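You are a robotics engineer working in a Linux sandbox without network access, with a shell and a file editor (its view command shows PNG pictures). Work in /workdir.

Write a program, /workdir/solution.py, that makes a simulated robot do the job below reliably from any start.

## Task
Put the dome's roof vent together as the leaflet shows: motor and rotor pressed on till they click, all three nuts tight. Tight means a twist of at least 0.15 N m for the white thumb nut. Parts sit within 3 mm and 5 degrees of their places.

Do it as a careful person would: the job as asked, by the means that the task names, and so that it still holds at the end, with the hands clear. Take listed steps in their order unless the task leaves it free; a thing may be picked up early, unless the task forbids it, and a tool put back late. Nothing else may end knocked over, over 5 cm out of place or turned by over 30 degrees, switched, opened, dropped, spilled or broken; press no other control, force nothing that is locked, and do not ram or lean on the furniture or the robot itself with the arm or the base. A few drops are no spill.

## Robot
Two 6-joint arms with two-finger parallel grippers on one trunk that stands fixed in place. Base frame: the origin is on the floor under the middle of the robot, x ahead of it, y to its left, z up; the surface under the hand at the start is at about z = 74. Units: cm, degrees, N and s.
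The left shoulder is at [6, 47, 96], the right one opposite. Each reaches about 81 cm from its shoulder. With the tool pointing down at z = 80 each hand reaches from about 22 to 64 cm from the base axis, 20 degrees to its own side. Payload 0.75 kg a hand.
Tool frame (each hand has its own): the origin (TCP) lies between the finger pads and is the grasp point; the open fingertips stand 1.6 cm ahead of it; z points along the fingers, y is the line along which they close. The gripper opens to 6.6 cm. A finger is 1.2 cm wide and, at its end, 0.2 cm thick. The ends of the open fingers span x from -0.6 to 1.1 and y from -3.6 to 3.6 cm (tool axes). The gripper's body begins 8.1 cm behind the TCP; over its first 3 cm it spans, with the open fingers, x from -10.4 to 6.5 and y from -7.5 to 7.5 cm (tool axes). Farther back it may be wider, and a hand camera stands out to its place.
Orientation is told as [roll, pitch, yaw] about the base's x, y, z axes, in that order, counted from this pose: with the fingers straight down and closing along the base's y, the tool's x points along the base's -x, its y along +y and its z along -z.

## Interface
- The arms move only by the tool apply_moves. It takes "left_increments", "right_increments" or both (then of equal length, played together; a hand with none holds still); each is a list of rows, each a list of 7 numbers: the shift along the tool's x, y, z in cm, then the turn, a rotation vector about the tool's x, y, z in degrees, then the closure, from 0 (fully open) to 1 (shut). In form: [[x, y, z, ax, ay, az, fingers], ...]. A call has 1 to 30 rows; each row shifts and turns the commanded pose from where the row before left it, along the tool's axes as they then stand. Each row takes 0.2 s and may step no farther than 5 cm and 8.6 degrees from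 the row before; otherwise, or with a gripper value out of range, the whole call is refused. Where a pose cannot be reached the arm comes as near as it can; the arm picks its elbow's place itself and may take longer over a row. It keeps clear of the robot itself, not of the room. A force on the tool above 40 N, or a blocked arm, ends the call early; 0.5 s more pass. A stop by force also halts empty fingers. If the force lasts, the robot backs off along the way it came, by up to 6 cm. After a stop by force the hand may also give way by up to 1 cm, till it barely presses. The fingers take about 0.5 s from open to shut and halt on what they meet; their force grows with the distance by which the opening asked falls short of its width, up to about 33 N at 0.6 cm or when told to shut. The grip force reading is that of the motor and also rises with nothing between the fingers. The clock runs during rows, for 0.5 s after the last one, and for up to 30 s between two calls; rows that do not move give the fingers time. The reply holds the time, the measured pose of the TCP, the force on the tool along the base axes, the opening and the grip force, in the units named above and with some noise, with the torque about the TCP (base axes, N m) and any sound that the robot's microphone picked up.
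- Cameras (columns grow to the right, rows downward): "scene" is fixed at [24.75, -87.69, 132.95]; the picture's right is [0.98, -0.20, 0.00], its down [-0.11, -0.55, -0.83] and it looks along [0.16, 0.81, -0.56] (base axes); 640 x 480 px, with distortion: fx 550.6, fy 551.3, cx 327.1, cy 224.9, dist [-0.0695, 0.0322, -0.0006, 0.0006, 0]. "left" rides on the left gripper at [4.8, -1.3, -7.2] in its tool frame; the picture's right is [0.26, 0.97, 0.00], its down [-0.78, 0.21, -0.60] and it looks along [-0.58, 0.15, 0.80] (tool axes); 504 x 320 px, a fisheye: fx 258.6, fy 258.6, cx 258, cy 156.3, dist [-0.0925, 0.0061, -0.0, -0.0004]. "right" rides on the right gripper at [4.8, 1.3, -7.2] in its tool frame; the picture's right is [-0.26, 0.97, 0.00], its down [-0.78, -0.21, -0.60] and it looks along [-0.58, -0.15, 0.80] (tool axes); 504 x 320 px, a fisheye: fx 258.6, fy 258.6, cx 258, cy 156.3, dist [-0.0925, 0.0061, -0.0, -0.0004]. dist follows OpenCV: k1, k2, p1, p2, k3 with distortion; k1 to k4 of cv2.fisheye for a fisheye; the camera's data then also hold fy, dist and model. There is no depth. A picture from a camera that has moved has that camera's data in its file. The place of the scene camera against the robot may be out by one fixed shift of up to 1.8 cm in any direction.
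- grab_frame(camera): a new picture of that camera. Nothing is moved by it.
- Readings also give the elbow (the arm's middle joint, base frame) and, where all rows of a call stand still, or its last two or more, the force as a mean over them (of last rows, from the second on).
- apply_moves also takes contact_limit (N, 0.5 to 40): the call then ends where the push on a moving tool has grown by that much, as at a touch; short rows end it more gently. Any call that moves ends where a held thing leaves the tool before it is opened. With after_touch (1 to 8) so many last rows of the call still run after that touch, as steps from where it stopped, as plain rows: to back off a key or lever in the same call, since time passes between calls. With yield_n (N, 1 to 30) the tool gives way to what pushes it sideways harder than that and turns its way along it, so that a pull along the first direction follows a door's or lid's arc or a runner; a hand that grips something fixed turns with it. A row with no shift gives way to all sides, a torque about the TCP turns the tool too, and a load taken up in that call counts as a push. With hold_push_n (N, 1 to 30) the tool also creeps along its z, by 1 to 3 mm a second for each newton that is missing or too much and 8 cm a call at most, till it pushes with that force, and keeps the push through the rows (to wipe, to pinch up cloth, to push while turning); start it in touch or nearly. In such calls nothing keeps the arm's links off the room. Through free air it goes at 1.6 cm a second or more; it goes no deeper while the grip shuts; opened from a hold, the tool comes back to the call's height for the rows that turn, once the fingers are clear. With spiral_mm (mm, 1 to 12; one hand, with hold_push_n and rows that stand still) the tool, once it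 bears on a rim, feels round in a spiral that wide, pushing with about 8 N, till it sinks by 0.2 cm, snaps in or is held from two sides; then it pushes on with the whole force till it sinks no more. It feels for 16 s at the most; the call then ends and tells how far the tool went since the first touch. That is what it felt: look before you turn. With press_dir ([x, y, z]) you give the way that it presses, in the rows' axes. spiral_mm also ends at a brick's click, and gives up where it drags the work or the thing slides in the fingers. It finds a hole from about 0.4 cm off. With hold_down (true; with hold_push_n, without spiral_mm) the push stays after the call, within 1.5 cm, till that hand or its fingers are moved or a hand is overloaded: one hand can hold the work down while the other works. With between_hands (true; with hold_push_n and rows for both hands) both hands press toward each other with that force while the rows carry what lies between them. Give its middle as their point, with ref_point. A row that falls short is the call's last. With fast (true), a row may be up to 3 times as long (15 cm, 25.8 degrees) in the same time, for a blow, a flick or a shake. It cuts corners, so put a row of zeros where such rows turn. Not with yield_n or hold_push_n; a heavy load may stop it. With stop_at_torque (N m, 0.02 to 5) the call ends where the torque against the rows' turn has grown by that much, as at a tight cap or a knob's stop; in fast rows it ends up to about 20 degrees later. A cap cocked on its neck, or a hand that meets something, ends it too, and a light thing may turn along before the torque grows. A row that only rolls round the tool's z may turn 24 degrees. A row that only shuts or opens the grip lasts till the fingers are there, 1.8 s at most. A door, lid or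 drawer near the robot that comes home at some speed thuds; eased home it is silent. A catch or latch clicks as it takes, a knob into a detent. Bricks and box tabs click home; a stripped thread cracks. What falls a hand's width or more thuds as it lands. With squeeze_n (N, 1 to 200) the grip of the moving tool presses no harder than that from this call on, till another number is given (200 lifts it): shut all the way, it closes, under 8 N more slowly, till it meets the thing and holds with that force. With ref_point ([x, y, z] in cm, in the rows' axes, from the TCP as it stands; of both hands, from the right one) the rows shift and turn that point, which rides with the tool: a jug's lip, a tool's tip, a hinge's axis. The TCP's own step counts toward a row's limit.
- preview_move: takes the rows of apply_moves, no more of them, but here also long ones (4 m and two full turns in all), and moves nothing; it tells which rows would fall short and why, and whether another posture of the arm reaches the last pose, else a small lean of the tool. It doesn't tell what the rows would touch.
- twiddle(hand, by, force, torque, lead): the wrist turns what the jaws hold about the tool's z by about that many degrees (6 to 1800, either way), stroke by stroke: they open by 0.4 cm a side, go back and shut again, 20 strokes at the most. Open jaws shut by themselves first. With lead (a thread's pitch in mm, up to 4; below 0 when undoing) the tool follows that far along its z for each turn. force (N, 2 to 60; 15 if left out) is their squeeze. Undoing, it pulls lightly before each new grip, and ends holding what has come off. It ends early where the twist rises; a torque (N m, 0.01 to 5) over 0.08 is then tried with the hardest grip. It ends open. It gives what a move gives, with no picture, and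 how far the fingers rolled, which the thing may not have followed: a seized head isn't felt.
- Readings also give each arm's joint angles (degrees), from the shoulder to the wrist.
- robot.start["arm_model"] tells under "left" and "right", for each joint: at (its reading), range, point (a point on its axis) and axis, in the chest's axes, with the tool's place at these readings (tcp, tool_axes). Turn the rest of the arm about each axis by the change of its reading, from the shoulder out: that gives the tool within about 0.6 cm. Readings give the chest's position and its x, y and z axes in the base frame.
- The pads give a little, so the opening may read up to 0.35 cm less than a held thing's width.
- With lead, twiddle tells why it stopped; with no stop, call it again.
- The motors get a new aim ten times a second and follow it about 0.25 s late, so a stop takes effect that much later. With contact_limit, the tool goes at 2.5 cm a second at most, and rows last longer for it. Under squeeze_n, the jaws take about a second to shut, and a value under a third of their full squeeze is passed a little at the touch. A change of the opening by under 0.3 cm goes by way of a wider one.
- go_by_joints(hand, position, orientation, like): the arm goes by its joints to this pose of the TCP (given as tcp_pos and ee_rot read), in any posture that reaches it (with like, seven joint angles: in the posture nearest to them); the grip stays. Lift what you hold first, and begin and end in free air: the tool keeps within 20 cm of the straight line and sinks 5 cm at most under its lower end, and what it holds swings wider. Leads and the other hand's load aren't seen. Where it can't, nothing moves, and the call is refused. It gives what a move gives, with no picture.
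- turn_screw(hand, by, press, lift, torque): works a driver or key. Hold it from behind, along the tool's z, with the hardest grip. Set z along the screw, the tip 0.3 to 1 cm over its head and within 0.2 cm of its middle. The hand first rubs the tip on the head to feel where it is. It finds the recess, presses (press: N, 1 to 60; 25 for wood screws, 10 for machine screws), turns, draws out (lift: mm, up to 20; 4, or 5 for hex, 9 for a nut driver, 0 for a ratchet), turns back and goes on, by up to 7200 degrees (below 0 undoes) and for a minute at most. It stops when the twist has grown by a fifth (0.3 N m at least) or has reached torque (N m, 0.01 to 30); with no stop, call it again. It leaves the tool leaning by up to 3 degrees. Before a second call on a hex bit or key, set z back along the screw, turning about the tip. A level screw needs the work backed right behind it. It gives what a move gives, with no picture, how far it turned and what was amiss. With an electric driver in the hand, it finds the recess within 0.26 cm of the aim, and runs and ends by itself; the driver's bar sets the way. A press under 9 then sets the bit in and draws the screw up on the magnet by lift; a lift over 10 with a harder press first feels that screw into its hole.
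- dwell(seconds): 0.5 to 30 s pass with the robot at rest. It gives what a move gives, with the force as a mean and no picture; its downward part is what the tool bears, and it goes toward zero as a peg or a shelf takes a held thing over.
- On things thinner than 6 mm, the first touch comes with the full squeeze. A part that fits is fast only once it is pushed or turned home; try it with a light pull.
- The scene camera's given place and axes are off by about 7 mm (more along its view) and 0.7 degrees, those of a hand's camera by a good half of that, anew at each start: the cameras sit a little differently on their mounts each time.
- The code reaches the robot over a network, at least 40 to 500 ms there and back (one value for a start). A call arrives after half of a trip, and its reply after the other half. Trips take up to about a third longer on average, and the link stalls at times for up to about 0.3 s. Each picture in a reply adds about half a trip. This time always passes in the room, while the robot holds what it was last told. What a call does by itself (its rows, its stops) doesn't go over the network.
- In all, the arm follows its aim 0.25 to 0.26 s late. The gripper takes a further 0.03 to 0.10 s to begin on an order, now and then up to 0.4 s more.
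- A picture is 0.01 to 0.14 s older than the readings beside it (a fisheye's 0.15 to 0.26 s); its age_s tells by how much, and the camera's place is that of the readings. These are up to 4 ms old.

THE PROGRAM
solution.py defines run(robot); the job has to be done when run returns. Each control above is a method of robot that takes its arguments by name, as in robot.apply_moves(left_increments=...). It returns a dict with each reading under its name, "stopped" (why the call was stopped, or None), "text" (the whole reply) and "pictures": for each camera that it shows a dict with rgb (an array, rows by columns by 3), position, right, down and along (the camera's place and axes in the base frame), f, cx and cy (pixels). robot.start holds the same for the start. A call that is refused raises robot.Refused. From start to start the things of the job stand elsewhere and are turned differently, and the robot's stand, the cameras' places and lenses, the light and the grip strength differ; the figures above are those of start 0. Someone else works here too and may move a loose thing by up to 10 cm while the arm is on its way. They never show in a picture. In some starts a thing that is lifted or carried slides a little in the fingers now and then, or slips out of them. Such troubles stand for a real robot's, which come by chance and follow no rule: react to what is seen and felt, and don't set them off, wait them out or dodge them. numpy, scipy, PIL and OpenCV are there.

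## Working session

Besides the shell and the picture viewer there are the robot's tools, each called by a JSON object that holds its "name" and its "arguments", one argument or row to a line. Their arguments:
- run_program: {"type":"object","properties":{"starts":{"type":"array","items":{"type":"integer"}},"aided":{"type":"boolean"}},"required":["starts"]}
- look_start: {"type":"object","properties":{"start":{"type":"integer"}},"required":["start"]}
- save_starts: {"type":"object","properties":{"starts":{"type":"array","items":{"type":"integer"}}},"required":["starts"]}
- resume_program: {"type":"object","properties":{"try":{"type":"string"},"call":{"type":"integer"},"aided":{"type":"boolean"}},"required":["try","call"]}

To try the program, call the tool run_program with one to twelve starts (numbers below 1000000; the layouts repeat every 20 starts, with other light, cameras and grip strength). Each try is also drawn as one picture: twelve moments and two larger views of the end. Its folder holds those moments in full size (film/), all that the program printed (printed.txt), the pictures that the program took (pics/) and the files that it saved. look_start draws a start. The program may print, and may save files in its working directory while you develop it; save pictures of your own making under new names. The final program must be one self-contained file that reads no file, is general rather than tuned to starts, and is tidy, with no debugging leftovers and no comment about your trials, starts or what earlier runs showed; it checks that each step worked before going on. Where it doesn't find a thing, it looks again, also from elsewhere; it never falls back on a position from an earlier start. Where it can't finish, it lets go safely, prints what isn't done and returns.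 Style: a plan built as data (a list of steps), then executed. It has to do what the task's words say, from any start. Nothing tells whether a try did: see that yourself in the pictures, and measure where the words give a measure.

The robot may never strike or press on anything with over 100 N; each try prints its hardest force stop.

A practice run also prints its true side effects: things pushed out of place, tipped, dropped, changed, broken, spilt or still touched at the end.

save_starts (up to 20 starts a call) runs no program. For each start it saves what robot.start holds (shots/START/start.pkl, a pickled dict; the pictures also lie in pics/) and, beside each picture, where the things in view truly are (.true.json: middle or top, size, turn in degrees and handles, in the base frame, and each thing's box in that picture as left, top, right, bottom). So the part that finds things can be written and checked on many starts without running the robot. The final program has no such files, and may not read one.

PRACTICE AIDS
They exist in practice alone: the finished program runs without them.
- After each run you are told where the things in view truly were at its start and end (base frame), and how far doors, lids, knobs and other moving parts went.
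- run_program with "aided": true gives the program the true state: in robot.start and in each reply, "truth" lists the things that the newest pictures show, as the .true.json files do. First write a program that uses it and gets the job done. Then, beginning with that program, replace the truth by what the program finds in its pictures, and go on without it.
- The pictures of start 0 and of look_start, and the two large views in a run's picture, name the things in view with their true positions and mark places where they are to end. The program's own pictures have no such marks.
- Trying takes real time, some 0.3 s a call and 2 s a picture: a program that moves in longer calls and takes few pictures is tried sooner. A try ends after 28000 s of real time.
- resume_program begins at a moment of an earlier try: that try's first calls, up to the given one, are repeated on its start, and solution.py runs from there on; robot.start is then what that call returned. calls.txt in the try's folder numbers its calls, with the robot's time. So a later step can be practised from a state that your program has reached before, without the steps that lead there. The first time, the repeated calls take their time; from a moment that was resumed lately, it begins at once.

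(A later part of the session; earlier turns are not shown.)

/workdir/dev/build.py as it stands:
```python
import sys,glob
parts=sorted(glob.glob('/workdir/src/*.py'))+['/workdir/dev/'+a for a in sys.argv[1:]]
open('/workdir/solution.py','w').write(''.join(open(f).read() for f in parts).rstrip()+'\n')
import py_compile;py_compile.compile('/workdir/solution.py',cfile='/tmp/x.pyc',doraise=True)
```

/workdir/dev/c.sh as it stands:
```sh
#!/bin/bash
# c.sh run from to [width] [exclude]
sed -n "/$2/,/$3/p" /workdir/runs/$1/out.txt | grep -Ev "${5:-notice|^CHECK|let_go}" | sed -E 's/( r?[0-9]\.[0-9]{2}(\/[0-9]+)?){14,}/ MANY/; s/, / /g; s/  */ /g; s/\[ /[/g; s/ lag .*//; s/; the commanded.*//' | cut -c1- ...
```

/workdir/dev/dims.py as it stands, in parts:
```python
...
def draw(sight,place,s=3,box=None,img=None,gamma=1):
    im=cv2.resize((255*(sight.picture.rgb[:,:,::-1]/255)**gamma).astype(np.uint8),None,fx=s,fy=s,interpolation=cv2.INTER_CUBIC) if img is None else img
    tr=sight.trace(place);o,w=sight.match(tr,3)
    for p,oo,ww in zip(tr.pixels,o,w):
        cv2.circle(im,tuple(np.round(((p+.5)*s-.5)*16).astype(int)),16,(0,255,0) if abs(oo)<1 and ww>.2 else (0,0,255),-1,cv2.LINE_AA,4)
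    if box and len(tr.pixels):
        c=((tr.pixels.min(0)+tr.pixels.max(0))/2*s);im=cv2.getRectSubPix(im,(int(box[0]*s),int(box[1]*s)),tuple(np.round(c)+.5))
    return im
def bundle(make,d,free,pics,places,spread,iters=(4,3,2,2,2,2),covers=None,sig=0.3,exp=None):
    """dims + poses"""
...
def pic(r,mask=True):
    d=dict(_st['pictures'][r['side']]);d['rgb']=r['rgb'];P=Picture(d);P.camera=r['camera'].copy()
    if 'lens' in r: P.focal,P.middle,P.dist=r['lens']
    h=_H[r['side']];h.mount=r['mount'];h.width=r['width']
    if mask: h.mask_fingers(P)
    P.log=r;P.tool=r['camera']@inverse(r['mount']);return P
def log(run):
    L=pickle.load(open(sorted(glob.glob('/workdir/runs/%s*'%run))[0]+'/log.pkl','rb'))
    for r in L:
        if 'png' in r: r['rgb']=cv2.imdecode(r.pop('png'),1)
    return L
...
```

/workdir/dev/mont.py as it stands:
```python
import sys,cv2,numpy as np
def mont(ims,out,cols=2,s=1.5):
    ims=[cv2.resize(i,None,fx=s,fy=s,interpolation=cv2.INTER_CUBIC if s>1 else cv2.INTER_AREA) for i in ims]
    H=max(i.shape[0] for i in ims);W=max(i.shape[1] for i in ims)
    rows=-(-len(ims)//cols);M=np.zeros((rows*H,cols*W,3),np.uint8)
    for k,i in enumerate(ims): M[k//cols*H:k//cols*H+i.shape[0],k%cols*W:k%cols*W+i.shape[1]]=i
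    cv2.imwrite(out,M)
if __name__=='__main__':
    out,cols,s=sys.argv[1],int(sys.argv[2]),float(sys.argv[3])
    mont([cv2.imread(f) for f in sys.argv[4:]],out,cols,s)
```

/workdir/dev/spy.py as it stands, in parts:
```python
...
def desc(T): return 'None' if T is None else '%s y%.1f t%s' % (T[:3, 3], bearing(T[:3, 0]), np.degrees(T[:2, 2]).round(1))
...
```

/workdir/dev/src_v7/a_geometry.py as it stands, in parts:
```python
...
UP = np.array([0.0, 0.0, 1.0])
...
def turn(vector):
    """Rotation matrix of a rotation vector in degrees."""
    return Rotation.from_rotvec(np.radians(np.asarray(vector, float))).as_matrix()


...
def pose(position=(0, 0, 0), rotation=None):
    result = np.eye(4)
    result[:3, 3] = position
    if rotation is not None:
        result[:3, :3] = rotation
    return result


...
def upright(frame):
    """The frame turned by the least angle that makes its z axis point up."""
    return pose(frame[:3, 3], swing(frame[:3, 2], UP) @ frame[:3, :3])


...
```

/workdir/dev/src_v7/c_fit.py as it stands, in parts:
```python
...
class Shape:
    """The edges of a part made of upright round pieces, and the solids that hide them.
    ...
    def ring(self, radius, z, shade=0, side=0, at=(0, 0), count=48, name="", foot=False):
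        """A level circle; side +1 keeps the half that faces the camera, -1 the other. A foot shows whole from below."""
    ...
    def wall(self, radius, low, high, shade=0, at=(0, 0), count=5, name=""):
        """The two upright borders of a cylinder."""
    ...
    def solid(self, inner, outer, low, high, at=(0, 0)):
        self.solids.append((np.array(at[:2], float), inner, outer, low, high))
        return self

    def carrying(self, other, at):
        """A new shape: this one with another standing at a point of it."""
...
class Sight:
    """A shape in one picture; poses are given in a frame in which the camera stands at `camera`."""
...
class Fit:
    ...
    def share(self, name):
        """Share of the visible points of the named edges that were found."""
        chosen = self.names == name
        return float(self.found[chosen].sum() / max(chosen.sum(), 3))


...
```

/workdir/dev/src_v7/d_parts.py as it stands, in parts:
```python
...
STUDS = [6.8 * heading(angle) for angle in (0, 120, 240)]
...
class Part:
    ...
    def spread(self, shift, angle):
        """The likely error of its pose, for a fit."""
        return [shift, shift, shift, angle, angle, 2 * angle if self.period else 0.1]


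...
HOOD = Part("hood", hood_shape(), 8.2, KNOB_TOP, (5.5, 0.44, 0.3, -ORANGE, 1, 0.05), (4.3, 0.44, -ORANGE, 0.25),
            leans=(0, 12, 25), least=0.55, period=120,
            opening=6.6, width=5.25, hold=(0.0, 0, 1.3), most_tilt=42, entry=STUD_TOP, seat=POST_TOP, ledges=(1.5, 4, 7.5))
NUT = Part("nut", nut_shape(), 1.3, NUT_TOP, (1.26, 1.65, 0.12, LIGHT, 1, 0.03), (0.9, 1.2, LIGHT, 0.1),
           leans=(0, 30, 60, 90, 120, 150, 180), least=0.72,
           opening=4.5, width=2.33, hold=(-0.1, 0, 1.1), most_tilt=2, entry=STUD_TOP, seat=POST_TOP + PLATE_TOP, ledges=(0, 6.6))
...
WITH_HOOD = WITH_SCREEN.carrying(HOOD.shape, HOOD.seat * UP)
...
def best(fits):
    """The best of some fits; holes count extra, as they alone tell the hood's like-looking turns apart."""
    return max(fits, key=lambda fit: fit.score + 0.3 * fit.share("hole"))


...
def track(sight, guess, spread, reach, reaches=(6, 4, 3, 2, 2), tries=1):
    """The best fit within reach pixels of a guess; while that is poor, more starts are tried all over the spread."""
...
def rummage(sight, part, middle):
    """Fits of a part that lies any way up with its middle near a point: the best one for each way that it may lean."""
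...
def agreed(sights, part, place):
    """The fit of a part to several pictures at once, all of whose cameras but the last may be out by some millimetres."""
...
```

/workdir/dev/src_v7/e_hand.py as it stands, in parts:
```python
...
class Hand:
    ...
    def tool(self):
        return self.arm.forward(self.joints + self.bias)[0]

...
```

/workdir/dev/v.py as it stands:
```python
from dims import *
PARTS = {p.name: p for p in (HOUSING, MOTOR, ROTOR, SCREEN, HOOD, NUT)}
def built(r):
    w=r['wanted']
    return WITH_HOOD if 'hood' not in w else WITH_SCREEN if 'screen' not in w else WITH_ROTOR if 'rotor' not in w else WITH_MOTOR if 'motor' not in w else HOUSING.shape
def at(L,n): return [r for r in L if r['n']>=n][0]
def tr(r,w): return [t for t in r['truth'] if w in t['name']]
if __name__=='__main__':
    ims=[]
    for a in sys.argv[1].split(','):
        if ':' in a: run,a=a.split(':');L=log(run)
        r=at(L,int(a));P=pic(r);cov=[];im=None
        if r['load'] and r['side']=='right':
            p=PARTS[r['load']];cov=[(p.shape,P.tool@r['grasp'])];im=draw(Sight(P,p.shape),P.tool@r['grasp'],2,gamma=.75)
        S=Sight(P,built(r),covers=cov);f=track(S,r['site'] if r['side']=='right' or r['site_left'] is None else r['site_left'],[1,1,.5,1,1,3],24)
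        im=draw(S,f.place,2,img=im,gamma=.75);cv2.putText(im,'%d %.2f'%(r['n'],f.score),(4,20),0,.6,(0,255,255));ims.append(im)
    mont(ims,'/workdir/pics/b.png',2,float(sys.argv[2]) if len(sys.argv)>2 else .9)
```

```bash
cd /workdir && cat dev/dims.py | head -60; cat src/c_fit.py
```

```text
from common import *
def draw(sight,place,s=3,box=None,img=None,gamma=1):
    im=cv2.resize((255*(sight.picture.rgb[:,:,::-1]/255)**gamma).astype(np.uint8),None,fx=s,fy=s,interpolation=cv2.INTER_CUBIC) if img is None else img
    tr=sight.trace(place);o,w=sight.match(tr,3)
    for p,oo,ww in zip(tr.pixels,o,w):
        cv2.circle(im,tuple(np.round(((p+.5)*s-.5)*16).astype(int)),16,(0,255,0) if abs(oo)<1 and ww>.2 else (0,0,255),-1,cv2.LINE_AA,4)
    if box and len(tr.pixels):
        c=((tr.pixels.min(0)+tr.pixels.max(0))/2*s);im=cv2.getRectSubPix(im,(int(box[0]*s),int(box[1]*s)),tuple(np.round(c)+.5))
    return im
def bundle(make,d,free,pics,places,spread,iters=(4,3,2,2,2,2),covers=None,sig=0.3,exp=None):
    """dims + poses"""
    d0=dict(d);exp=exp or list(places)
    for reach in iters:
        n=len(free);N=np.eye(n)/sig**2;b=-np.array([d[k]-d0[k] for k in free])/sig**2;keep=[]
        shapes=[make({**d,k:d[k]+.01}) for k in free];sh=make(d);sc=[]
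        for i,P in enumerate(pics):
            S=Sight(P,sh,covers=covers[i] if covers else ())
            f=Fit([S],places[i],spread,(reach,),expected=exp[i]);places[i]=f.place;sc.append(f.score)
            J,o,w,_=f.measure([S],reach);tr=S.trace(f.place);eye=inverse(tr.to_camera)[:3,3]
            D=np.array([np.sum((P.project(apply(tr.to_camera,s2.outline(eye)[0][tr.index]))-tr.pixels)*tr.left,1)/.01 for s2 in shapes]).T
            w=w/(1+(o/(.5*reach))**2)**2
            A=J.T@(J*w[:,None])+np.diag(1/np.array(spread,float)**2);B=J.T@(D*w[:,None])
            dr=inverse(exp[i])@f.place;dr=np.r_[dr[:3,3],turn_of(dr)]
            N+=D.T@(D*w[:,None])-B.T@np.linalg.solve(A,B);b+=D.T@(w*o)-B.T@np.linalg.solve(A,J.T@(w*o)-dr/np.array(spread,float)**2)
        x=np.linalg.solve(N,b)
        for k,v in zip(free,x): d[k]+=v
    print({k:(round(float(d[k]),3),round(float(e),3)) for k,e in zip(free,np.sqrt(np.diag(np.linalg.inv(N))))},np.round(sc,2))
    return d
def darkmask(P):
    m=(cv2.GaussianBlur(P.rgb.max(2),(0,0),1.5)<48).astype(np.uint8)
    n,l=cv2.connectedComponents(m);m=np.isin(l,[k for k in np.unique(l[-1]) if k])
    P.usable[cv2.dilate(m.astype(np.uint8),np.ones((9,9)))>0]=0
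    return P

_st=pickle.load(open('/workdir/shots/0/start.pkl','rb'))
class _R: start=_st
_H={s:Hand(_R,s,[]) for s in ('left','right')}
def pic(r,mask=True):
    d=dict(_st['pictures'][r['side']]);d['rgb']=r['rgb'];P=Picture(d);P.camera=r['camera'].copy()
    if 'lens' in r: P.focal,P.middle,P.dist=r['lens']
    h=_H[r['side']];h.mount=r['mount'];h.width=r['width']
    if mask: h.mask_fingers(P)
    P.log=r;P.tool=r['camera']@inverse(r['mount']);return P
def log(run):
    L=pickle.load(open(sorted(glob.glob('/workdir/runs/%s*'%run))[0]+'/log.pkl','rb'))
    for r in L:
        if 'png' in r: r['rgb']=cv2.imdecode(r.pop('png'),1)
    return L
def tpose(t):
    w=t['name'].split()[-1]
    return pose([*t['centre'][:2],(t['foot_top_z'][0]+t['foot_top_z'][1]-t['size'][2])/2 if t['foot_top_z'][0]>74.01 else 74],turn([0,0,t['yaw']+(144 if w=='rotor' else 90)]))
def desc(T): return '%s %s' % (T[:3, 3], turn_of(T))
def pset(k):
    L=pickle.load(open('/tmp/set_%s.pkl'%k,'rb'))
    for r in L: r['rgb']=cv2.imdecode(r.pop('png'),1)
    return L
HANDS=_H
# ---------------------------------------------------------------- outlines and their fit to pictures

class Shape:
    """The edges of a part made of upright round pieces, and the solids that hide them.

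    An edge's shade is +1 where it is lighter on its left (inside, for a ring), -1 where
    it is darker there and 0 where that depends on the light.
    """

    def __init__(self):
        self.edges, self.solids = [], []

    def ring(self, radius, z, shade=0, side=0, at=(0, 0), count=48, name="", foot=False):
        """A level circle; side +1 keeps the half that faces the camera, -1 the other. A foot shows whole from below."""
        angles = (np.arange(count) + 0.5) * 2 * np.pi / count
        outward = np.column_stack([np.cos(angles), np.sin(angles), np.zeros(count)])
        points = outward * radius + [at[0], at[1], z]
        tangents = np.cross(UP, outward)

        def trace(eye):
            facing, from_below = np.sum(outward * (eye - points), 1), eye[2] < z
            return points, -tangents if from_below else tangents, (facing * side >= 0) | (foot and from_below)
        self.edges.append((trace, shade, name))
        return self

    def wall(self, radius, low, high, shade=0, at=(0, 0), count=5, name=""):
        """The two upright borders of a cylinder."""
        heights = np.tile(np.linspace(low, high, count), 2)
        hands = np.repeat([1.0, -1.0], count)

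        def trace(eye):
            towards = eye[:2] - at[:2]
            angles = np.arctan2(towards[1], towards[0]) + hands * np.arccos(radius / max(norm(towards), radius))
            points = np.column_stack([at[0] + radius * np.cos(angles), at[1] + radius * np.sin(angles), heights])
            return points, hands[:, None] * UP, np.full(2 * count, norm(towards) > radius + 0.15 * (eye[2] - high))
        self.edges.append((trace, shade, name))
        return self

    def line(self, start, end, shade=0, count=5, name=""):
        start, end = np.array(start, float), np.array(end, float)
        points = start + ((np.arange(count) + 0.5) / count)[:, None] * (end - start)
        tangents = np.tile(unit(end - start), (count, 1))
        self.edges.append((lambda eye: (points, tangents, np.ones(count, bool)), shade, name))
        return self

    def solid(self, inner, outer, low, high, at=(0, 0)):
        self.solids.append((np.array(at[:2], float), inner, outer, low, high))
        return self

    def carrying(self, other, at):
        """A new shape: this one with another standing at a point of it."""
        def placed(trace):
            def moved(eye):
                points, tangents, shown = trace(eye - at)
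                return points + at, tangents, shown
            return moved
        both = Shape()
        both.edges = self.edges + [(placed(trace), shade, name) for trace, shade, name in other.edges]
        both.solids = self.solids + [(middle + at[:2], inner, outer, low + at[2], high + at[2])
                                     for middle, inner, outer, low, high in other.solids]
        return both

    def touches(self, points, margin):
        """Which points lie in the solids, these grown by margin."""
        inside = np.zeros(len(points), bool)
        for at, inner, outer, low, high in self.solids:
            out, z = norm(points[:, :2] - at), points[:, 2]
            inside |= np.max([inner - out, out - outer, low - z, z - high], 0) < margin
        return inside

    def hides(self, points, eye, margin=-0.04):
        """Which points lie behind the solids, these grown by margin."""
        hidden = np.zeros(len(points), bool)
        way = eye - points
        rise = np.where(np.abs(way[:, 2]) < 1e-6, 1e-6, way[:, 2])
        for at, inner, outer, low, high in self.solids:
            ends = np.sort([(low - margin - points[:, 2]) / rise, (high + margin - points[:, 2]) / rise], 0).clip(0, 1)
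            offset = points[:, :2] - at
            closest = (-np.sum(offset * way[:, :2], 1) / np.maximum(np.sum(way[:, :2] ** 2, 1), 1e-9)).clip(*ends)
            least, first, last = (norm(offset + way[:, :2] * part[:, None]) for part in (closest, *ends))
            hidden |= (ends[1] > ends[0]) & (least < outer + margin) & (np.maximum(first, last) > inner - margin)
        return hidden

    def outline(self, eye):
        """Points, tangents, shades, names and visibility of the edges as seen from eye."""
        traces = [trace(eye) for trace, _, _ in self.edges]
        points, tangents, shown = (np.concatenate(column) for column in zip(*traces))
        sizes = [len(trace[0]) for trace in traces]
        shades = np.repeat([edge[1] for edge in self.edges], sizes)
        names = np.repeat([edge[2] for edge in self.edges], sizes)
        return points, tangents, shades, names, shown & ~self.hides(points, eye)


class Sight:
    """A shape in one picture; poses are given in a frame in which the camera stands at `camera`."""

    def __init__(self, picture, shape, camera=None, covers=()):
        self.picture, self.shape, self.covers = picture, shape, covers
        self.camera = picture.camera if camera is None else camera

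    def trace(self, place):
        """The visible edge points of the shape standing at place."""
        to_camera = inverse(self.camera) @ place
        eye = inverse(to_camera)[:3, 3]
        points, tangents, shades, names, shown = self.shape.outline(eye)
        for shape, other in self.covers:
            across = inverse(other) @ place
            shown &= ~shape.hides(apply(across, points), apply(across, eye), 0.12)
        pixels = self.picture.project(apply(to_camera, points))
        along = unit(self.picture.project(apply(to_camera, points + 0.01 * tangents)) - pixels)
        keep = np.flatnonzero(shown & self.picture.shows(pixels))
        left = np.column_stack([along[:, 1], -along[:, 0]])
        return Trace(to_camera, keep, points[keep], pixels[keep], left[keep], shades[keep], names[keep])

    def match(self, trace, reach):
        """For each traced point, the offset in pixels of the likeliest edge within reach, and its weight."""
        steps = np.arange(-reach - 1, reach + 1.01, 0.5)
        spots = trace.pixels[:, None] + steps[:, None] * trace.left[:, None]
        along = trace.left[:, None, ::-1] * [1, -1]
        values = sum(sample(self.picture.smooth, spots + shift * along) for shift in (-1.0, 0.0, 1.0)) / 3
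        slope = values[:, 2:] - values[:, :-2]
        size = edge_size(slope, trace.shades[:, None]) * self.picture.shows(spots[:, 1:-1])
        before, here, after = size[:, :-2], size[:, 1:-1], size[:, 2:]
        contrast = here / (values[:, 2:-2].mean(2) + 25) * ((here >= before) & (here > after))
        best = np.argmax(np.sqrt(contrast) * np.exp(-0.5 * (steps[2:-2] / (0.7 * reach)) ** 2), 1)
        rows = np.arange(len(best))
        a, b, c = before[rows, best], here[rows, best], after[rows, best]
        offsets = steps[2:-2][best] + np.clip(0.25 * (c - a) / np.maximum(2 * b - a - c, 1e-6), -0.25, 0.25)
        return offsets, np.clip((contrast[rows, best] - 0.015) / 0.06, 0, 1)


class Trace:
    def __init__(self, to_camera, index, points, pixels, left, shades, names):
        self.to_camera, self.index, self.points, self.pixels = to_camera, index, points, pixels
        self.left, self.shades, self.names = left, shades, names


def edge_size(slope, shades):
    """Size of a colour slope, or zero where it runs against the expected shade."""
    return np.sqrt(np.mean(slope ** 2, -1)) * (slope.mean(-1) * shades >= 0)


class Fit:
    """The pose at which shapes' edges lie on those of their pictures.

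    spread holds the pose's likely error around `expected` (cm along and degrees about its own
    axes). score is the share of the visible edge points that were found.
    """

    def __init__(self, sights, start, spread, reaches=(6, 4, 3, 2, 2), expected=None):
        self.place = start
        expected = start if expected is None else expected
        stiffness = 1 / np.asarray(spread, float) ** 2
        for reach in reaches:
            slopes, offsets, weights, _ = self.measure(sights, reach)
            drift = inverse(expected) @ self.place
            drift = np.concatenate([drift[:3, 3], turn_of(drift)])
            step = np.zeros(6)
            for width in np.array([0.8, 0.5, 0.35, 0.3]) * reach:
                trust = weights / (1 + ((offsets - slopes @ step) / width) ** 2) ** 2
                normal = slopes.T @ (slopes * trust[:, None]) + np.diag(stiffness)
                step = np.linalg.solve(normal, slopes.T @ (trust * offsets) - stiffness * drift)
            self.place = self.place @ pose(step[:3], turn(step[3:]))
        _, offsets, weights, self.names = self.measure(sights, 3)
        self.found = np.minimum(2 * weights, 1) * np.exp(-0.5 * (offsets / 0.9) ** 2)
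        self.count = len(offsets)
        self.score = float(self.found.sum() / max(self.count, 15))
        self.error = np.sqrt(np.diag(np.linalg.inv(normal)))

    def measure(self, sights, reach):
        columns = []
        for sight in sights:
            trace = sight.trace(self.place)
            moves = [np.broadcast_to(axis, trace.points.shape) for axis in np.eye(3)]
            moves += [np.radians(np.cross(axis, trace.points)) for axis in np.eye(3)]
            moved = sight.picture.project(apply(trace.to_camera, trace.points + 0.01 * np.array(moves)))
            slopes = np.sum((moved - trace.pixels) * trace.left, 2).T / 0.01
            columns.append((slopes, *sight.match(trace, reach), trace.names))
        return [np.concatenate(column) for column in zip(*columns)]

    def share(self, name):
        """Share of the visible points of the named edges that were found."""
        chosen = self.names == name
        return float(self.found[chosen].sum() / max(chosen.sum(), 3))


def sweep(sight, place, reach):
    """Slides the outline over the picture by up to reach pixels; gives the best score and pose."""
    trace = sight.trace(place)
    if len(trace.points) < 8:
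        return 0.0, place
    thin = slice(None, None, len(trace.points) // 160 + 1)
    steps = np.arange(-reach, reach + 0.1, 2.0)
    shifts = np.stack(np.meshgrid(steps, steps), -1).reshape(-1, 2)
    spots = trace.pixels[thin] + shifts[:, None]
    ahead, behind = (sample(sight.picture.blurred, spots + way * trace.left[thin]) for way in (1.5, -1.5))
    contrast = edge_size(ahead - behind, trace.shades[thin]) / ((ahead + behind).mean(2) / 2 + 25)
    shown = sight.picture.shows(spots)
    scores = np.sum(np.minimum(contrast / 0.2, 1) * shown, 1) / np.maximum(shown.sum(1), 0.8 * shown.shape[1])
    best = np.argmax(scores)
    middle = trace.pixels.mean(0)
    slide = swing(sight.picture.ray(middle), sight.picture.ray(middle + shifts[best]))
    centre = apply(trace.to_camera, trace.points.mean(0))
    return float(scores[best]), pose(sight.camera[:3, :3] @ (slide @ centre - centre)) @ place
```

```bash
cd /workdir && python3 dev/build.py >/dev/null; cat dev/common.py | head; cd dev && cat > t42.py <<'EOF'
from v import *
ims=[]
for run,n in (('051_start241',485),('051_start247',656),('051_start247',716),('051_start240',365)):
    L=log(run);R=[r for r in L if r['n']<=n and 'inspect' in r['where']][-3:]
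    print([r['n'] for r in R])
    S=[Sight(pic(r),NUT.shape,covers=[(WITH_HOOD,r['site'])]) for r in R]
    t=[t for t in tr(R[-1],'nut') if t['tilt']>45][0]
    f=best(agreed(S,NUT,f.place) for s in S for f in rummage(s,NUT,np.array(t['centre']))[:2])
    print(f.score,f.share('hole'),f.share('stem'),f.share(''),t['size'])
    for s in S:
        g=track(s,f.place,NUT.spread(.4,3),10); im=draw(s,g.place,5,box=(80,70)); cv2.putText(im,'%.2f'%g.score,(4,20),0,.6,(0,255,255)); ims.append(im)
mont(ims,'/workdir/pics/b.png',3,.9)
EOF
python3 t42.py
```

```text
import sys,pickle,glob,json
sys.path.insert(0,'/workdir/dev')
from mont import mont
import numpy as np
np.set_printoptions(precision=3,suppress=True,linewidth=170)
exec(compile(''.join(open(f).read() for f in sorted(glob.glob('/workdir/src/*.py'))),'/workdir/dev/all.py','exec'))
open('/workdir/dev/all.py','w').write(''.join(open(f).read() for f in sorted(glob.glob('/workdir/src/*.py'))))
[481, 483, 485]
0.6876659786846658 0.20756391921316986 0.8688105974356743 0.7072237316595135 [2.5, 2.5, 1.7]
[652, 654, 656]
0.6572321282443081 0.20602620479752223 0.8339994974848897 0.6853325780115592 [2.5, 2.5, 1.7]
[712, 714, 716]
0.6274221977522629 0.18091271125891392 0.8409830099030219 0.6367670178245715 [2.5, 2.5, 1.7]
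[359, 361, 363]
0.7379826687786651 0.5645873750043581 0.8911983645035401 0.7238852713069944 [2.5, 2.5, 1.7]
```

View /workdir/pics/b.png

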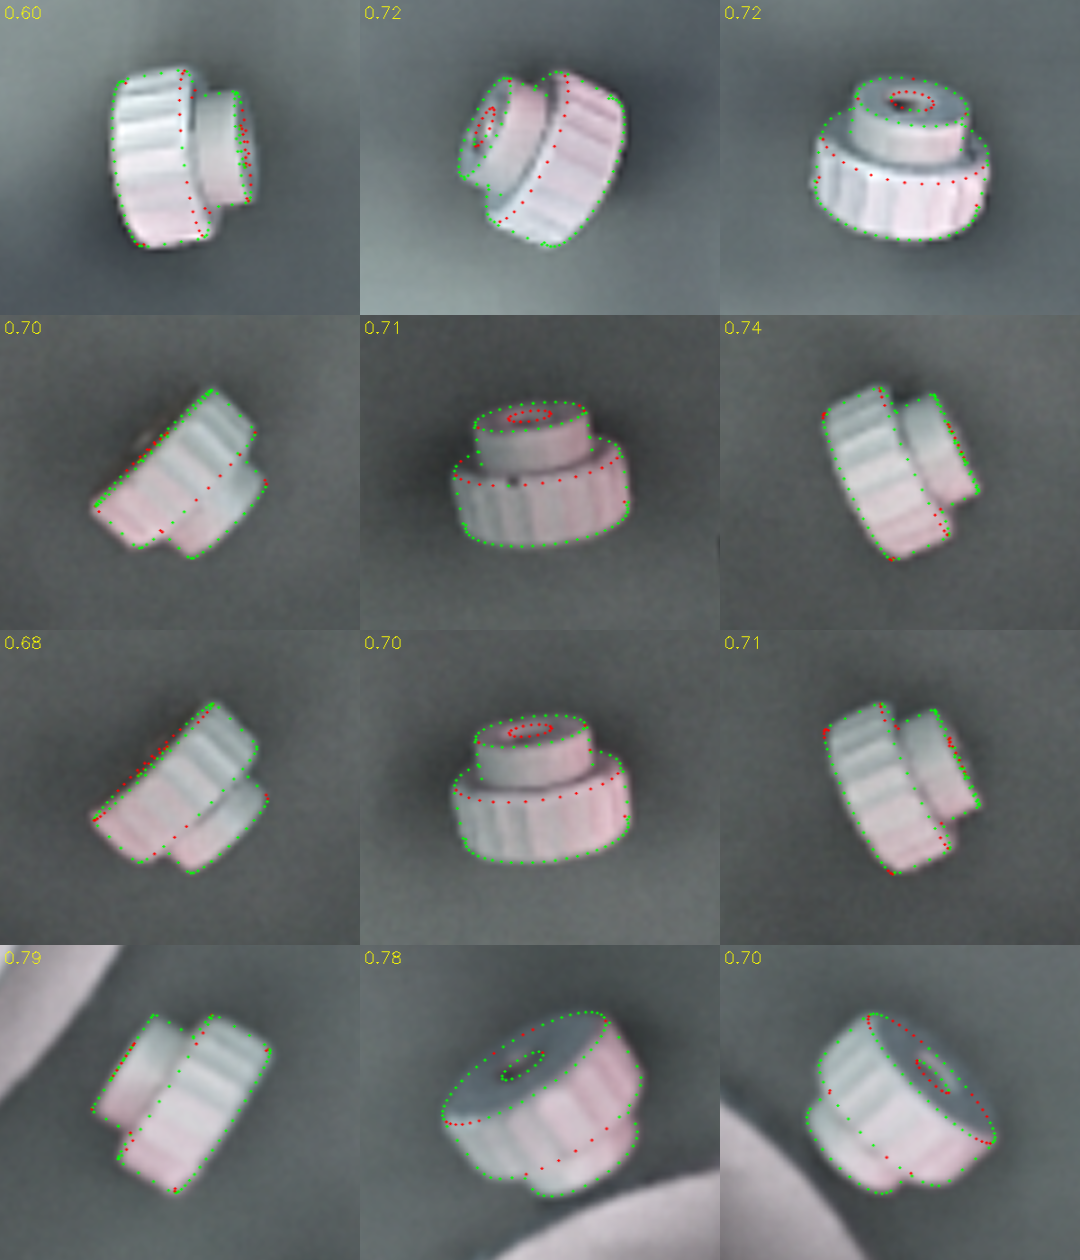

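```bash
cd /workdir/dev && cat > t43.py <<'EOF'
from v import *
def make(d):
    shape = Shape().ring(d['r'], d['top']).ring(d['h'], d['top'], -1, count=16, name="hole")
    shape.ring(d['r2'], d['z'], side=1, count=32, foot=True).wall(d['w'], 0.8, 1.55, count=4).solid(0, 1.22, d['z']+.01, d['top'])
    shape.ring(d['s'], 0, side=1, count=28, name="stem", foot=True).ring(d['h'], 0, -1, count=16, name="hole")
    return shape.wall(d['sw'], 0.05, 0.55, count=4, name="stem").solid(0, 0.8, 0, 0.7)
pics=[];places=[]
for run,n in (('051_start241',485),('051_start241',493),('051_start247',656),('051_start247',716),('051_start240',365),('051_start247',626)):
    L=log(run);R=[r for r in L if r['n']<=n and 'inspect' in r['where']][-3:]
    S=[Sight(pic(r),NUT.shape) for r in R]
    t=[t for t in tr(R[-1],'nut') if t['tilt']>45][0]
    f=best(agreed(S,NUT,f.place) for s in S for f in rummage(s,NUT,np.array(t['centre']))[:2])
    for s in S: pics.append(s.picture);places.append(track(s,f.place,NUT.spread(.4,3),10).place)
bundle(make,dict(r=1.258,top=1.65,h=.319,r2=1.258,z=.63,w=1.28,s=.82,sw=.84),['top','r2','z','w','s','sw','h'],pics,places,NUT.spread(.4,4))
EOF
python3 t43.py
```

```text
{'top': (1.655, 0.011), 'r2': (1.237, 0.01), 'z': (0.634, 0.007), 'w': (1.303, 0.008), 's': (0.829, 0.009), 'sw': (0.839, 0.007), 'h': (0.323, 0.01)} [0.68 0.77 0.78 0.75 0.71 0.74 0.75 0.75 0.76 0.74 0.77 0.72 0.8  0.8  0.7  0.72 0.78 0.76]
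```

```bash
cd /workdir && dev/c.sh 051_start240 "== tighten the third" "== loosen" 210 | grep -v stroke | head -50; dev/c.sh 051_start245 "== tighten the third" "== loosen" 250 | grep -B8 -A6 "^tighten"
```

```text
== tighten the third nut
 618 see_nut [-3.4 -5.93 6.98] y0.0 t[0. -1.2] MANY TRUE [47.5 -21.5 81.9] y159 t0 | [48.5 -14.8 77.8] y52 t0 
> 620 898.6 place_vent 21.69 2
 626 see_nut [-3.4 -5.93 6.88] y-0.0 t[-0. -1.1] 0.87/211 0.58/85 TRUE [47.4 -21.5 81.8] y-168 t0 | [48.4 -14.8 77.8] y52 t0 
> 628 911.3 place_vent 21.69 2
 634 see_nut [-3.4 -5.92 6.78] y0.0 t[0. -1.1] 0.89/214 0.59/85 TRUE [47.4 -21.4 81.7] y-137 t0 | [48.4 -14.7 77.8] y51 t0 
> 636 923.6 place_vent 21.69 2
 642 see_nut [-3.4 -5.94 6.73] y0.0 t[0.1 -1.4] 0.90/210 0.64/85 TRUE [47.4 -21.4 81.6] y-108 t0 | [48.4 -14.6 77.8] y51 t0 
> 644 936.6 place_vent 21.69 2
> 644 936.6 hold_down 2
> 644 936.6 stand_by
 646 sits 0.54/259 0.60/107 0.60/107 G [0.42 0. 2.39] [-0.9 -0.9] TRUE [47.4 -21.3 81.6] y-107 t0 | [48.4 -14.6 77.8] y51 t0 
tighten the third nut: the vent was not seen from the side
> 646 940.2 recover
 656 overlook True 0.80/383 TRUE [48.5 -14.6 77.8] y52 t0 b[0.1 -0.3 2.6 -0.4]
> 656 956.0 place_vent 21.69 1.50
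 658 see_nut [-3.39 -5.93 6.77] y0.0 t[0.5 -1.4] MANY TRUE [47.5 -21.3 81.6] y-107 t0 | [48.5 -14.6 77.8] y52 t0 
 660 see_nut [-3.4 -5.9 6.67] y0.0 t[0.1 -0.3] 0.86/277 0.50/86 TRUE [47.5 -21.3 81.6] y-107 t0 | [48.5 -14.6 77.8] y52 t0 
 662 see_nut [-3.4 -5.93 6.69] y-0.0 t[-0.3 -0.9] 0.88/218 0.54/85 TRUE [47.5 -21.3 81.6] y-107 t0 | [48.5 -14.6 77.8] y52 t0 
> 664 967.2 hold_down 2
> 664 967.2 stand_by
 666 sits 0.54/246 0.60/102 0.61/101 G [0.39 0. 2.14] [-0.2 -0.1] TRUE [47.5 -21.3 81.6] y-106 t0 | [48.4 -14.6 77.8] y52 t0 
tighten the third nut: the vent was not seen from the side
> 666 970.9 recover
 676 overlook True 0.79/380 TRUE [48.5 -14.6 77.8] y52 t0 b[0. -0.2 2.6 -0.6]
> 676 986.6 place_vent 21.69 1.50
 678 see_nut [-3.39 -5.92 6.8 ] y0.0 t[0.7 -1. ] 0.79/294 0.71/85 TRUE [47.5 -21.3 81.6] y-106 t0 | [48.5 -14.6 77.8] y52 t0 
 680 see_nut [-3.39 -5.91 6.78] y-0.0 t[-0.1 -0.5] 0.86/279 0.50/86 TRUE [47.5 -21.3 81.6] y-106 t0 | [48.5 -14.6 77.8] y52 t0 
 682 see_nut [-3.4 -5.95 6.74] y0.0 t[0.2 -1.4] 0.89/222 0.64/85 TRUE [47.5 -21.3 81.6] y-106 t0 | [48.5 -14.6 77.8] y52 t0 
> 683 994.7 hold_down 2
> 683 994.7 stand_by
 685 sits [-0.05 0.15 6.28] y-0.3 t[-0.1 -0.1] 0.55/255 0.60/102 0.60/102 G [0.26 0. 2.29] [0.3 0.3] TRUE [47.5 -21.3 81.6] y-105 t0 | [48.5 -14.6 77.8] y52 t0 
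 698 see_nut [-3.4 -5.94 6.61] y-0.0 t[-0.3 -1.6] 0.87/200 0.63/85 TRUE [47.5 -21.3 81.5] y-72 t0 | [48.4 -14.6 77.8] y52 t0 
> 700 1023.4 place_vent 21.69 2
> 700 1023.4 hold_down 2
 ! 702 1031.9 apply_moves {'stopped': 'stopped in row 28 (right hand): the torque grew by the amount asked
 706 see_nut [-3.4 -5.94 6.55] y-0.0 t[-0.1 -1.4] MANY TRUE [47.5 -21.3 81.5] y47 t0 | [48.5 -14.6 77.8] y52 t0 
 711 see_nut [-3.4 -5.94 6.55] y-0.0 t[-0.1 -1.3] 0.86/223 0.67/85 TRUE [47.5 -21.3 81.5] y47 t0 | [48.5 -14.6 77.8] y52 t0 
> 712 1044.0 place_vent 21.69 2
> 712 1044.0 hold_down 2
 718 wring 0.37 G [0.32 0. 2.35] [-0.1 0.1] TRUE [47.5 -21.3 81.5] y-5 t0 | [48.5 -14.6 77.8] y52 t0 L7 R3 z0.74 tw0.36 2294
 722 see_nut [-3.39 -5.94 6.56] y0.0 t[0. -1.4] 0.87/208 0.65/85 TRUE [47.5 -21.3 81.5] y-6 t0 | [48.5 -14.6 77.8] y52 t0 
> 727 1065.2 place_vent 21.69 2
> 727 1065.2 hold_down 2
 730 wring 0.50 G [0.25 0. 2.33] [-0.2 -0.2] TRUE [47.5 -21.3 81.5] y-25 t0 | [48.4 -14.6 77.8] y52 t0 L8 R7 z0.71 tw0.50 2322
 734 see_nut [-3.39 -5.94 6.58] y0.0 t[0.1 -1.5] 0.87/207 0.63/85 TRUE [47.5 -21.3 81.5] y-25 t0 | [48.4 -14.6 77.8] y52 t0 
== loosen
> 649 958.4 hold_down 2
 654 wring 0.41 G [0.21 0. 2.28] [-0. 0.1] TRUE [48.2 -22.4 81.5] y-62 t0 | [48.6 -15.6 77.8] y56 t0 L4 R5 z0.58 tw0.19 2355
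 658 see_nut [-3.39 -5.92 6.58] y0.0 t[0.4 -0.7] 0.81/265 0.66/86 TRUE [48.2 -22.4 81.5] y-62 t0 | [48.6 -15.6 77.8] y56 t0 
 661 see_nut [-3.39 -5.91 6.56] y0.0 t[0.3 -0.5] 0.84/245 0.65/86 TRUE [48.2 -22.4 81.5] y-62 t0 | [48.6 -15.6 77.8] y56 t0 
> 664 980.8 place_vent 21.64 2
> 664 980.8 hold_down 2
 669 wring 0.28 G [0.15 0. 2.16] [0. -0.2] TRUE [48.1 -22.4 81.5] y-68 t0 | [48.6 -15.6 77.8] y56 t0 L5 R5 z0.42 tw0.18 2411
 673 see_nut RAISED MANY TRUE [48.1 -22.4 81.5] y-68 t0 | [48.6 -15.6 77.8] y56 t0 
tighten the third nut: the housing was not seen where it had stood
> 673 997.0 recover
 683 overlook True 0.83/411 TRUE [48.6 -15.6 77.8] y56 t0 b[0. -0.1 1.6 1.9]
> 683 1016.4 place_vent 21.64 1.50
 685 see_nut [-3.4 -5.91 6.66] y0.0 t[0.1 -0.6] 0.81/278 0.81/85 TRUE [48.1 -22.4 81.5] y-68 t0 | [48.6 -15.6 77.8] y56 t0 
 687 see_nut [-3.39 -5.91 6.54] y0.0 t[0.4 -0.6] 0.87/292 0.69/85 TRUE [48.1 -22.4 81.5] y-68 t0 | [48.6 -15.6 77.8] y56 t0 
 694 see_nut [-3.39 -5.91 6.58] y0.0 t[0.6 -0.6] 0.85/247 0.71/86 TRUE [48.1 -22.4 81.5] y-68 t0 | [48.6 -15.6 77.8] y56 t0 
```

```bash
cd /workdir/dev && cat > t44.py <<'EOF'
from v import *
ims=[]
L=log('051_start240');r=at(L,646);P=pic(r);print(r['side'],r['n'])
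spread, reaches = [1.5, 1.5, 1.5, 3, 3, 6], (10, 7, 5, 3, 2, 2)
S=Sight(P,HOOD.shape);h=track(S,r['site_left']@pose(HOOD.seat*UP),spread,40,reaches,24);print(h.score,h.share('plate'),h.share('hole'),h.share(''))
ims.append(draw(S,h.place,2,gamma=.75))
L=log('051_start245');r=at(L,673);P=pic(r)
S=Sight(P,WITH_HOOD);f=track(S,r['site'],[1,1,.5,1,1,3],24);print(f.score,desc(r['site']),desc(f.place),P.tool[:3,3],tr(r,'housing')[0]['centre'])
ims.append(draw(S,r['site'],2,gamma=.75))
mont(ims,'/workdir/pics/b.png',1,1)
EOF
python3 t44.py; cd ..; cat runs/051*/out.txt runs/04[0-4]*/out.txt | grep -E ' sits (\[[^]]*\] y[^ ]* t\[[^]]*\]|None)? +0\.[0-9]+/2[0-9][0-9] ' | grep -E 'G \[' | sed -E 's/.* sits (\[[^]]*\] y[^ ]* t\[[^]]*\]|None)? +//' | awk '{m=0; for(i=1;i<=NF&&$i~/\/2[0-9][0-9]$/;i++){v=substr($i,1,4)+0; if(v>m)m=v}; print m}' | sort | uniq -c | tr '\n' ';' ; awk '$1>=649 && $1<=675' runs/051_start245/moves.txt | sed -E 's/, / /g' | cut -c1-170
```

```text
left 646
0.5394728393052247 0.519357132257925 0.25634729086837527 0.6089654734908655
0.7256079402815249 [ 48.593 -15.118  73.988] [-0.021 -0.018 21.933] [ 48.517 -15.093  73.994] [ 0.086  0.187 21.538] [ 48.009 -22.266  82.767] [48.6, -15.6, 77.8]
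      1 0.53;      2 0.54;      4 0.55;      2 0.56;      5 0.57;      4 0.58;      2 0.6;      5 0.61;     11 0.62;      7 0.63;      9 0.64;      7 0.65;      8 0.66;      2 0.67;      6 0.68;      5 0.69;      8 0.7;      5 0.71;      3 0.72;      4 0.73;      2 0.74;      5 0.75;      4 0.77;      2 0.78;649 958.4 grip_nut/clasp/grip r ents=1 [48.15 -21.91 82.88] [0.8 1.8 -163.3] F [-9.5 -5.7 0.2] T [0.11 -0.28 -0.03] w 2.24 23.7 
650 959.8 wring/bear/move r ents=2 [48.17 -21.91 82.86] [0.7 2.0 -163.3] F [-5.3 -3.0 7.9] T [0.08 -0.26 -0.09] w 2.24 23.8 
651 962.6 tighten/wring/roll r ents=10 oint=[0.21 0.   0.  ] [48.19 -21.88 82.83] [0.3 2.2 -175.1] F [-0.4 -0.9 8.1] T [-0.13 0.15 0.4] w 2.24 23.7 
652 965.5 tighten/wring/roll r ents=10 oint=[0.21 0.   0.  ] [48.4 -21.83 82.83] [-0.3 2.6 170.4] F [2.1 0.3 6.1] T [-0.01 0.14 0.3] w 2.36 23.8 
653 968.2 tighten/wring/roll r ents=10 oint=[0.21 0.   0.  ] [48.55 -22.02 82.83] [-0.8 2.6 155.5] F [7.0 0.9 11.8] T [-0.16 0.3 0.08] w 2.28 24.1 
654 971.0 tighten/wring/roll r ents=10 oint=[0.21 0.   0.  ] [48.71 -22.25 82.81] [-1.4 2.3 141.6] F [-0.5 -4.7 4.6] T [0.15 -0.18 0.2] w 2.18 23.8 
655 972.0 grip_nut/bear/move r ents=1 [48.71 -22.27 82.83] [-1.4 2.4 141.6] F [-2.9 -0.5 -2.9] T [-0.04 -0.03 -0.06] w 2.18 23.9 
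656 973.2 tighten/grip_nut/grip r ents=1 [48.73 -22.26 82.85] [-1.4 2.4 141.7] F [-1.0 -0.8 -1.9] T [0.04 -0.1 0.0] w 4.48 0.1 
657 974.6 tighten/grip_nut/roll r ents=3 oint=[0. 0. 0.] [48.71 -22.18 82.92] [0.9 2.6 -163.4] F [-0.5 0.6 -1.5] T [-0.05 0.02 0.01] w 4.48 0.0 
659 976.1 grip_nut/settle/move r ents=1 [48.35 -21.81 83.29] [0.7 2.7 -163.0] F [7.9 4.6 -2.7] T [0.05 -0.2 0.04] w 4.48 0.0 
660 977.1 grip_nut/settle/move r ents=1 [48.05 -22.0 82.79] [0.7 1.7 -163.3] F [-1.9 -1.2 1.7] T [0.1 -0.11 0.0] w 4.48 0.0 
662 978.6 grip_nut/settle/trim r ents=1 [47.87 -22.05 82.71] [0.6 1.1 -162.9] F [-2.9 -0.8 -1.8] T [-0.01 -0.1 0.0] w 4.48 0.1 
663 979.6 grip_nut/settle/trim r ents=1 [48.1 -21.91 82.73] [0.4 1.8 -163.1] F [4.3 3.4 -1.0] T [-0.08 0.21 -0.04] w 4.48 0.0 
664 980.8 grip_nut/clasp/grip r ents=1 [48.12 -21.92 82.74] [0.5 1.8 -163.1] F [5.2 3.6 0.1] T [-0.1 0.21 0.08] w 2.36 24.2 
665 982.0 wring/bear/move r ents=2 [48.13 -21.91 82.71] [0.5 1.9 -163.1] F [-4.7 -3.0 6.0] T [0.13 -0.17 -0.05] w 2.36 24.4 
666 984.8 tighten/wring/roll r ents=10 oint=[0.15 0.   0.  ] [48.13 -21.92 82.65] [0.0 1.8 -176.2] F [-1.2 -0.5 7.8] T [-0.2 0.13 0.12] w 2.24 23.9 
667 987.6 tighten/wring/roll r ents=10 oint=[0.15 0.   0.  ] [48.26 -21.88 82.62] [-0.4 2.2 170.4] F [2.9 1.8 10.5] T [-0.16 0.26 0.27] w 2.3 24.1 
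668 990.5 tighten/wring/roll r ents=10 oint=[0.15 0.   0.  ] [48.33 -21.99 82.62] [-0.9 2.1 155.9] F [1.8 -1.1 7.1] T [0.03 -0.09 0.16] w 2.36 24.4 
669 993.3 tighten/wring/roll r ents=10 oint=[0.15 0.   0.  ] [48.51 -22.25 82.62] [-1.3 1.8 141.7] F [-3.1 -6.0 5.2] T [-0.02 -0.24 0.18] w 2.18 24.3 
670 994.4 grip_nut/bear/move r ents=1 [48.48 -22.27 82.64] [-1.3 1.7 141.6] F [-4.4 -2.1 -0.9] T [-0.08 -0.15 -0.04] w 2.18 24.1 
671 995.6 tighten/grip_nut/grip r ents=1 [48.49 -22.27 82.65] [-1.3 1.7 141.6] F [-0.3 0.2 -1.0] T [0.01 0.01 -0.04] w 4.48 0.0 
672 997.0 tighten/grip_nut/roll r ents=3 oint=[0. 0. 0.] [48.48 -22.27 82.69] [0.7 1.9 -164.2] F [-0.3 -0.7 -1.6] T [-0.05 0.0 0.03] w 4.48 0.1 
674 1001.8 recover/lift_off/move l ents=6 [49.58 -8.35 87.86] [6.1 -60.3 -92.1] F [11.3 -9.0 -4.6] T [0.03 0.08 -0.14] w 0.0 19.4 
675 1002.8 let_go/bear/move r ents=1 [48.56 -22.24 82.78] [0.6 2.1 -163.9] F [-3.4 -1.8 -1.3] T [0.11 -0.12 -0.04] w 4.48 0.1 
```

View /workdir/pics/b.png

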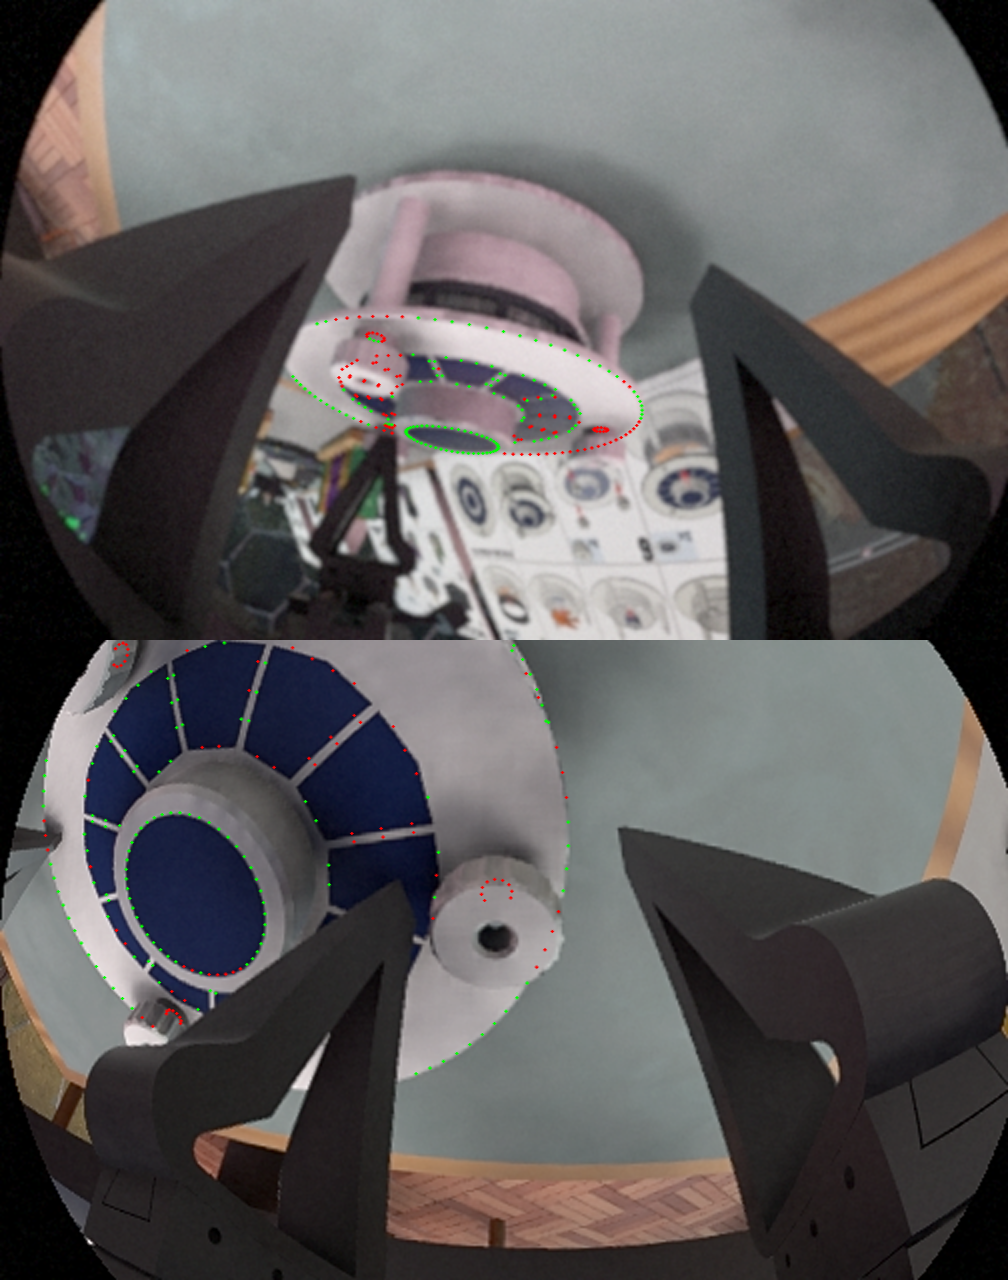

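```bash
cd /workdir && grep -E '^ +673 see_nut' runs/051_start245/out.txt | cut -c1-300; cd dev && cat > t44.py <<'EOF'
from v import *
L=log('051_start245');r=at(L,673);P=pic(r)
V=WITH_HOOD
for k in (0,1): V=V.carrying(NUT.shape,STUDS[k]+NUT.seat*UP)
S=Sight(P,V,covers=[(NUT.shape,r['site']@pose(STUDS[2]+NUT.seat*UP))])
for a in range(-45,46,5):
    f=track(S,upright(r['site'])@pose(STUDS[2],turn([0,0,a]))@pose(-STUDS[2]),[1,1,.5,1,1,4],24)
    print(a,'%.2f %.2f'%(f.score,f.share('hole')),f.count,(f.names=='hole').sum(),desc(f.place))
EOF
python3 t44.py; cd ..; echo hood gauge; cat runs/051*/out.txt runs/04[0-4]*/out.txt runs/050*/out.txt | sed -n '/== set the hood/,/== start the first/p' | grep -E ' (gauge|sits) ' | sed -E 's/ (G|TRUE) .*//' | awk '{printf "%s %s %s\n", substr($(NF-2),1,4), substr($(NF-1),1,4), substr($NF,1,4)}' | awk '{v=$2>$3?$2:$3; print $1, v}' | sort | head -12 | tr '\n' ';'
```

```text
   673 see_nut RAISED 0.80/252 0.19/226 0.20/223 0.16/242 0.22/253 0.21/251 0.17/264 0.19/270 0.49/287 0.80/252 0.80/252 0.80/252 0.57/239 0.23/240 0.20/248 0.19/265 0.17/282 0.17/281 0.19/281 0.18/307  TRUE [48.1, -22.4, 81.5] y-68 t0 | [48.6, -15.6, 77.8] y56 t0 
-45 0.19 0.00 226 16 [ 52.956 -17.701  73.689] [ -0.4     0.238 -22.715]
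-40 0.20 0.25 223 16 [ 52.474 -16.803  74.458] [ -0.514   0.317 -17.752]
-35 0.16 0.18 242 16 [ 51.946 -17.592  73.493] [  0.611  -0.005 -12.53 ]
-30 0.22 0.00 253 16 [ 51.843 -16.341  73.657] [ 0.525  0.31  -7.789]
-25 0.21 0.08 252 21 [ 52.227 -16.096  73.594] [-0.506  0.01  -3.974]
-20 0.17 0.45 264 19 [ 50.937 -16.635  73.138] [-0.4   -0.502  3.168]
-15 0.19 0.36 270 16 [ 50.146 -15.402  73.951] [ 0.424 -0.413  7.745]
-10 0.49 0.00 287 17 [ 48.596 -15.134  74.033] [-0.018 -0.217 11.168]
-5 0.80 0.00 252 0 [ 48.547 -15.109  74.008] [ 0.03   0.045 21.459]
0 0.80 0.00 252 0 [ 48.546 -15.109  74.008] [ 0.028  0.046 21.47 ]
5 0.80 0.00 252 0 [ 48.546 -15.11   74.007] [ 0.024  0.044 21.471]
10 0.57 0.99 239 3 [ 48.596 -15.135  74.038] [-0.014 -0.181 29.399]
15 0.23 0.09 240 17 [ 48.03  -14.811  73.733] [ 0.212 -1.458 38.127]
20 0.20 0.24 248 17 [ 47.683 -15.429  74.262] [-2.015 -1.155 40.674]
25 0.19 0.14 265 25 [ 47.186 -15.068  74.12 ] [-0.873 -0.191 46.901]
30 0.17 0.23 282 25 [ 46.6   -14.692  73.714] [-0.361 -0.095 53.106]
35 0.17 0.00 281 16 [ 43.387 -16.673  73.987] [-0.902  0.332 58.308]
40 0.19 0.00 281 16 [ 43.534 -16.554  73.706] [-0.791  0.438 61.491]
45 0.18 0.42 307 16 [ 43.409 -16.472  74.036] [-0.306 -0.178 67.518]
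hood gauge
-0. ];-0.1 0.82;-0.1 0.86;-0.1 0.88;-0.1 0.89;-0.1 0.91;-0.2 0.83;-0.2 0.87;-0.2 0.89;0. 0.81;0.1 0.82;0.1 0.84;
```

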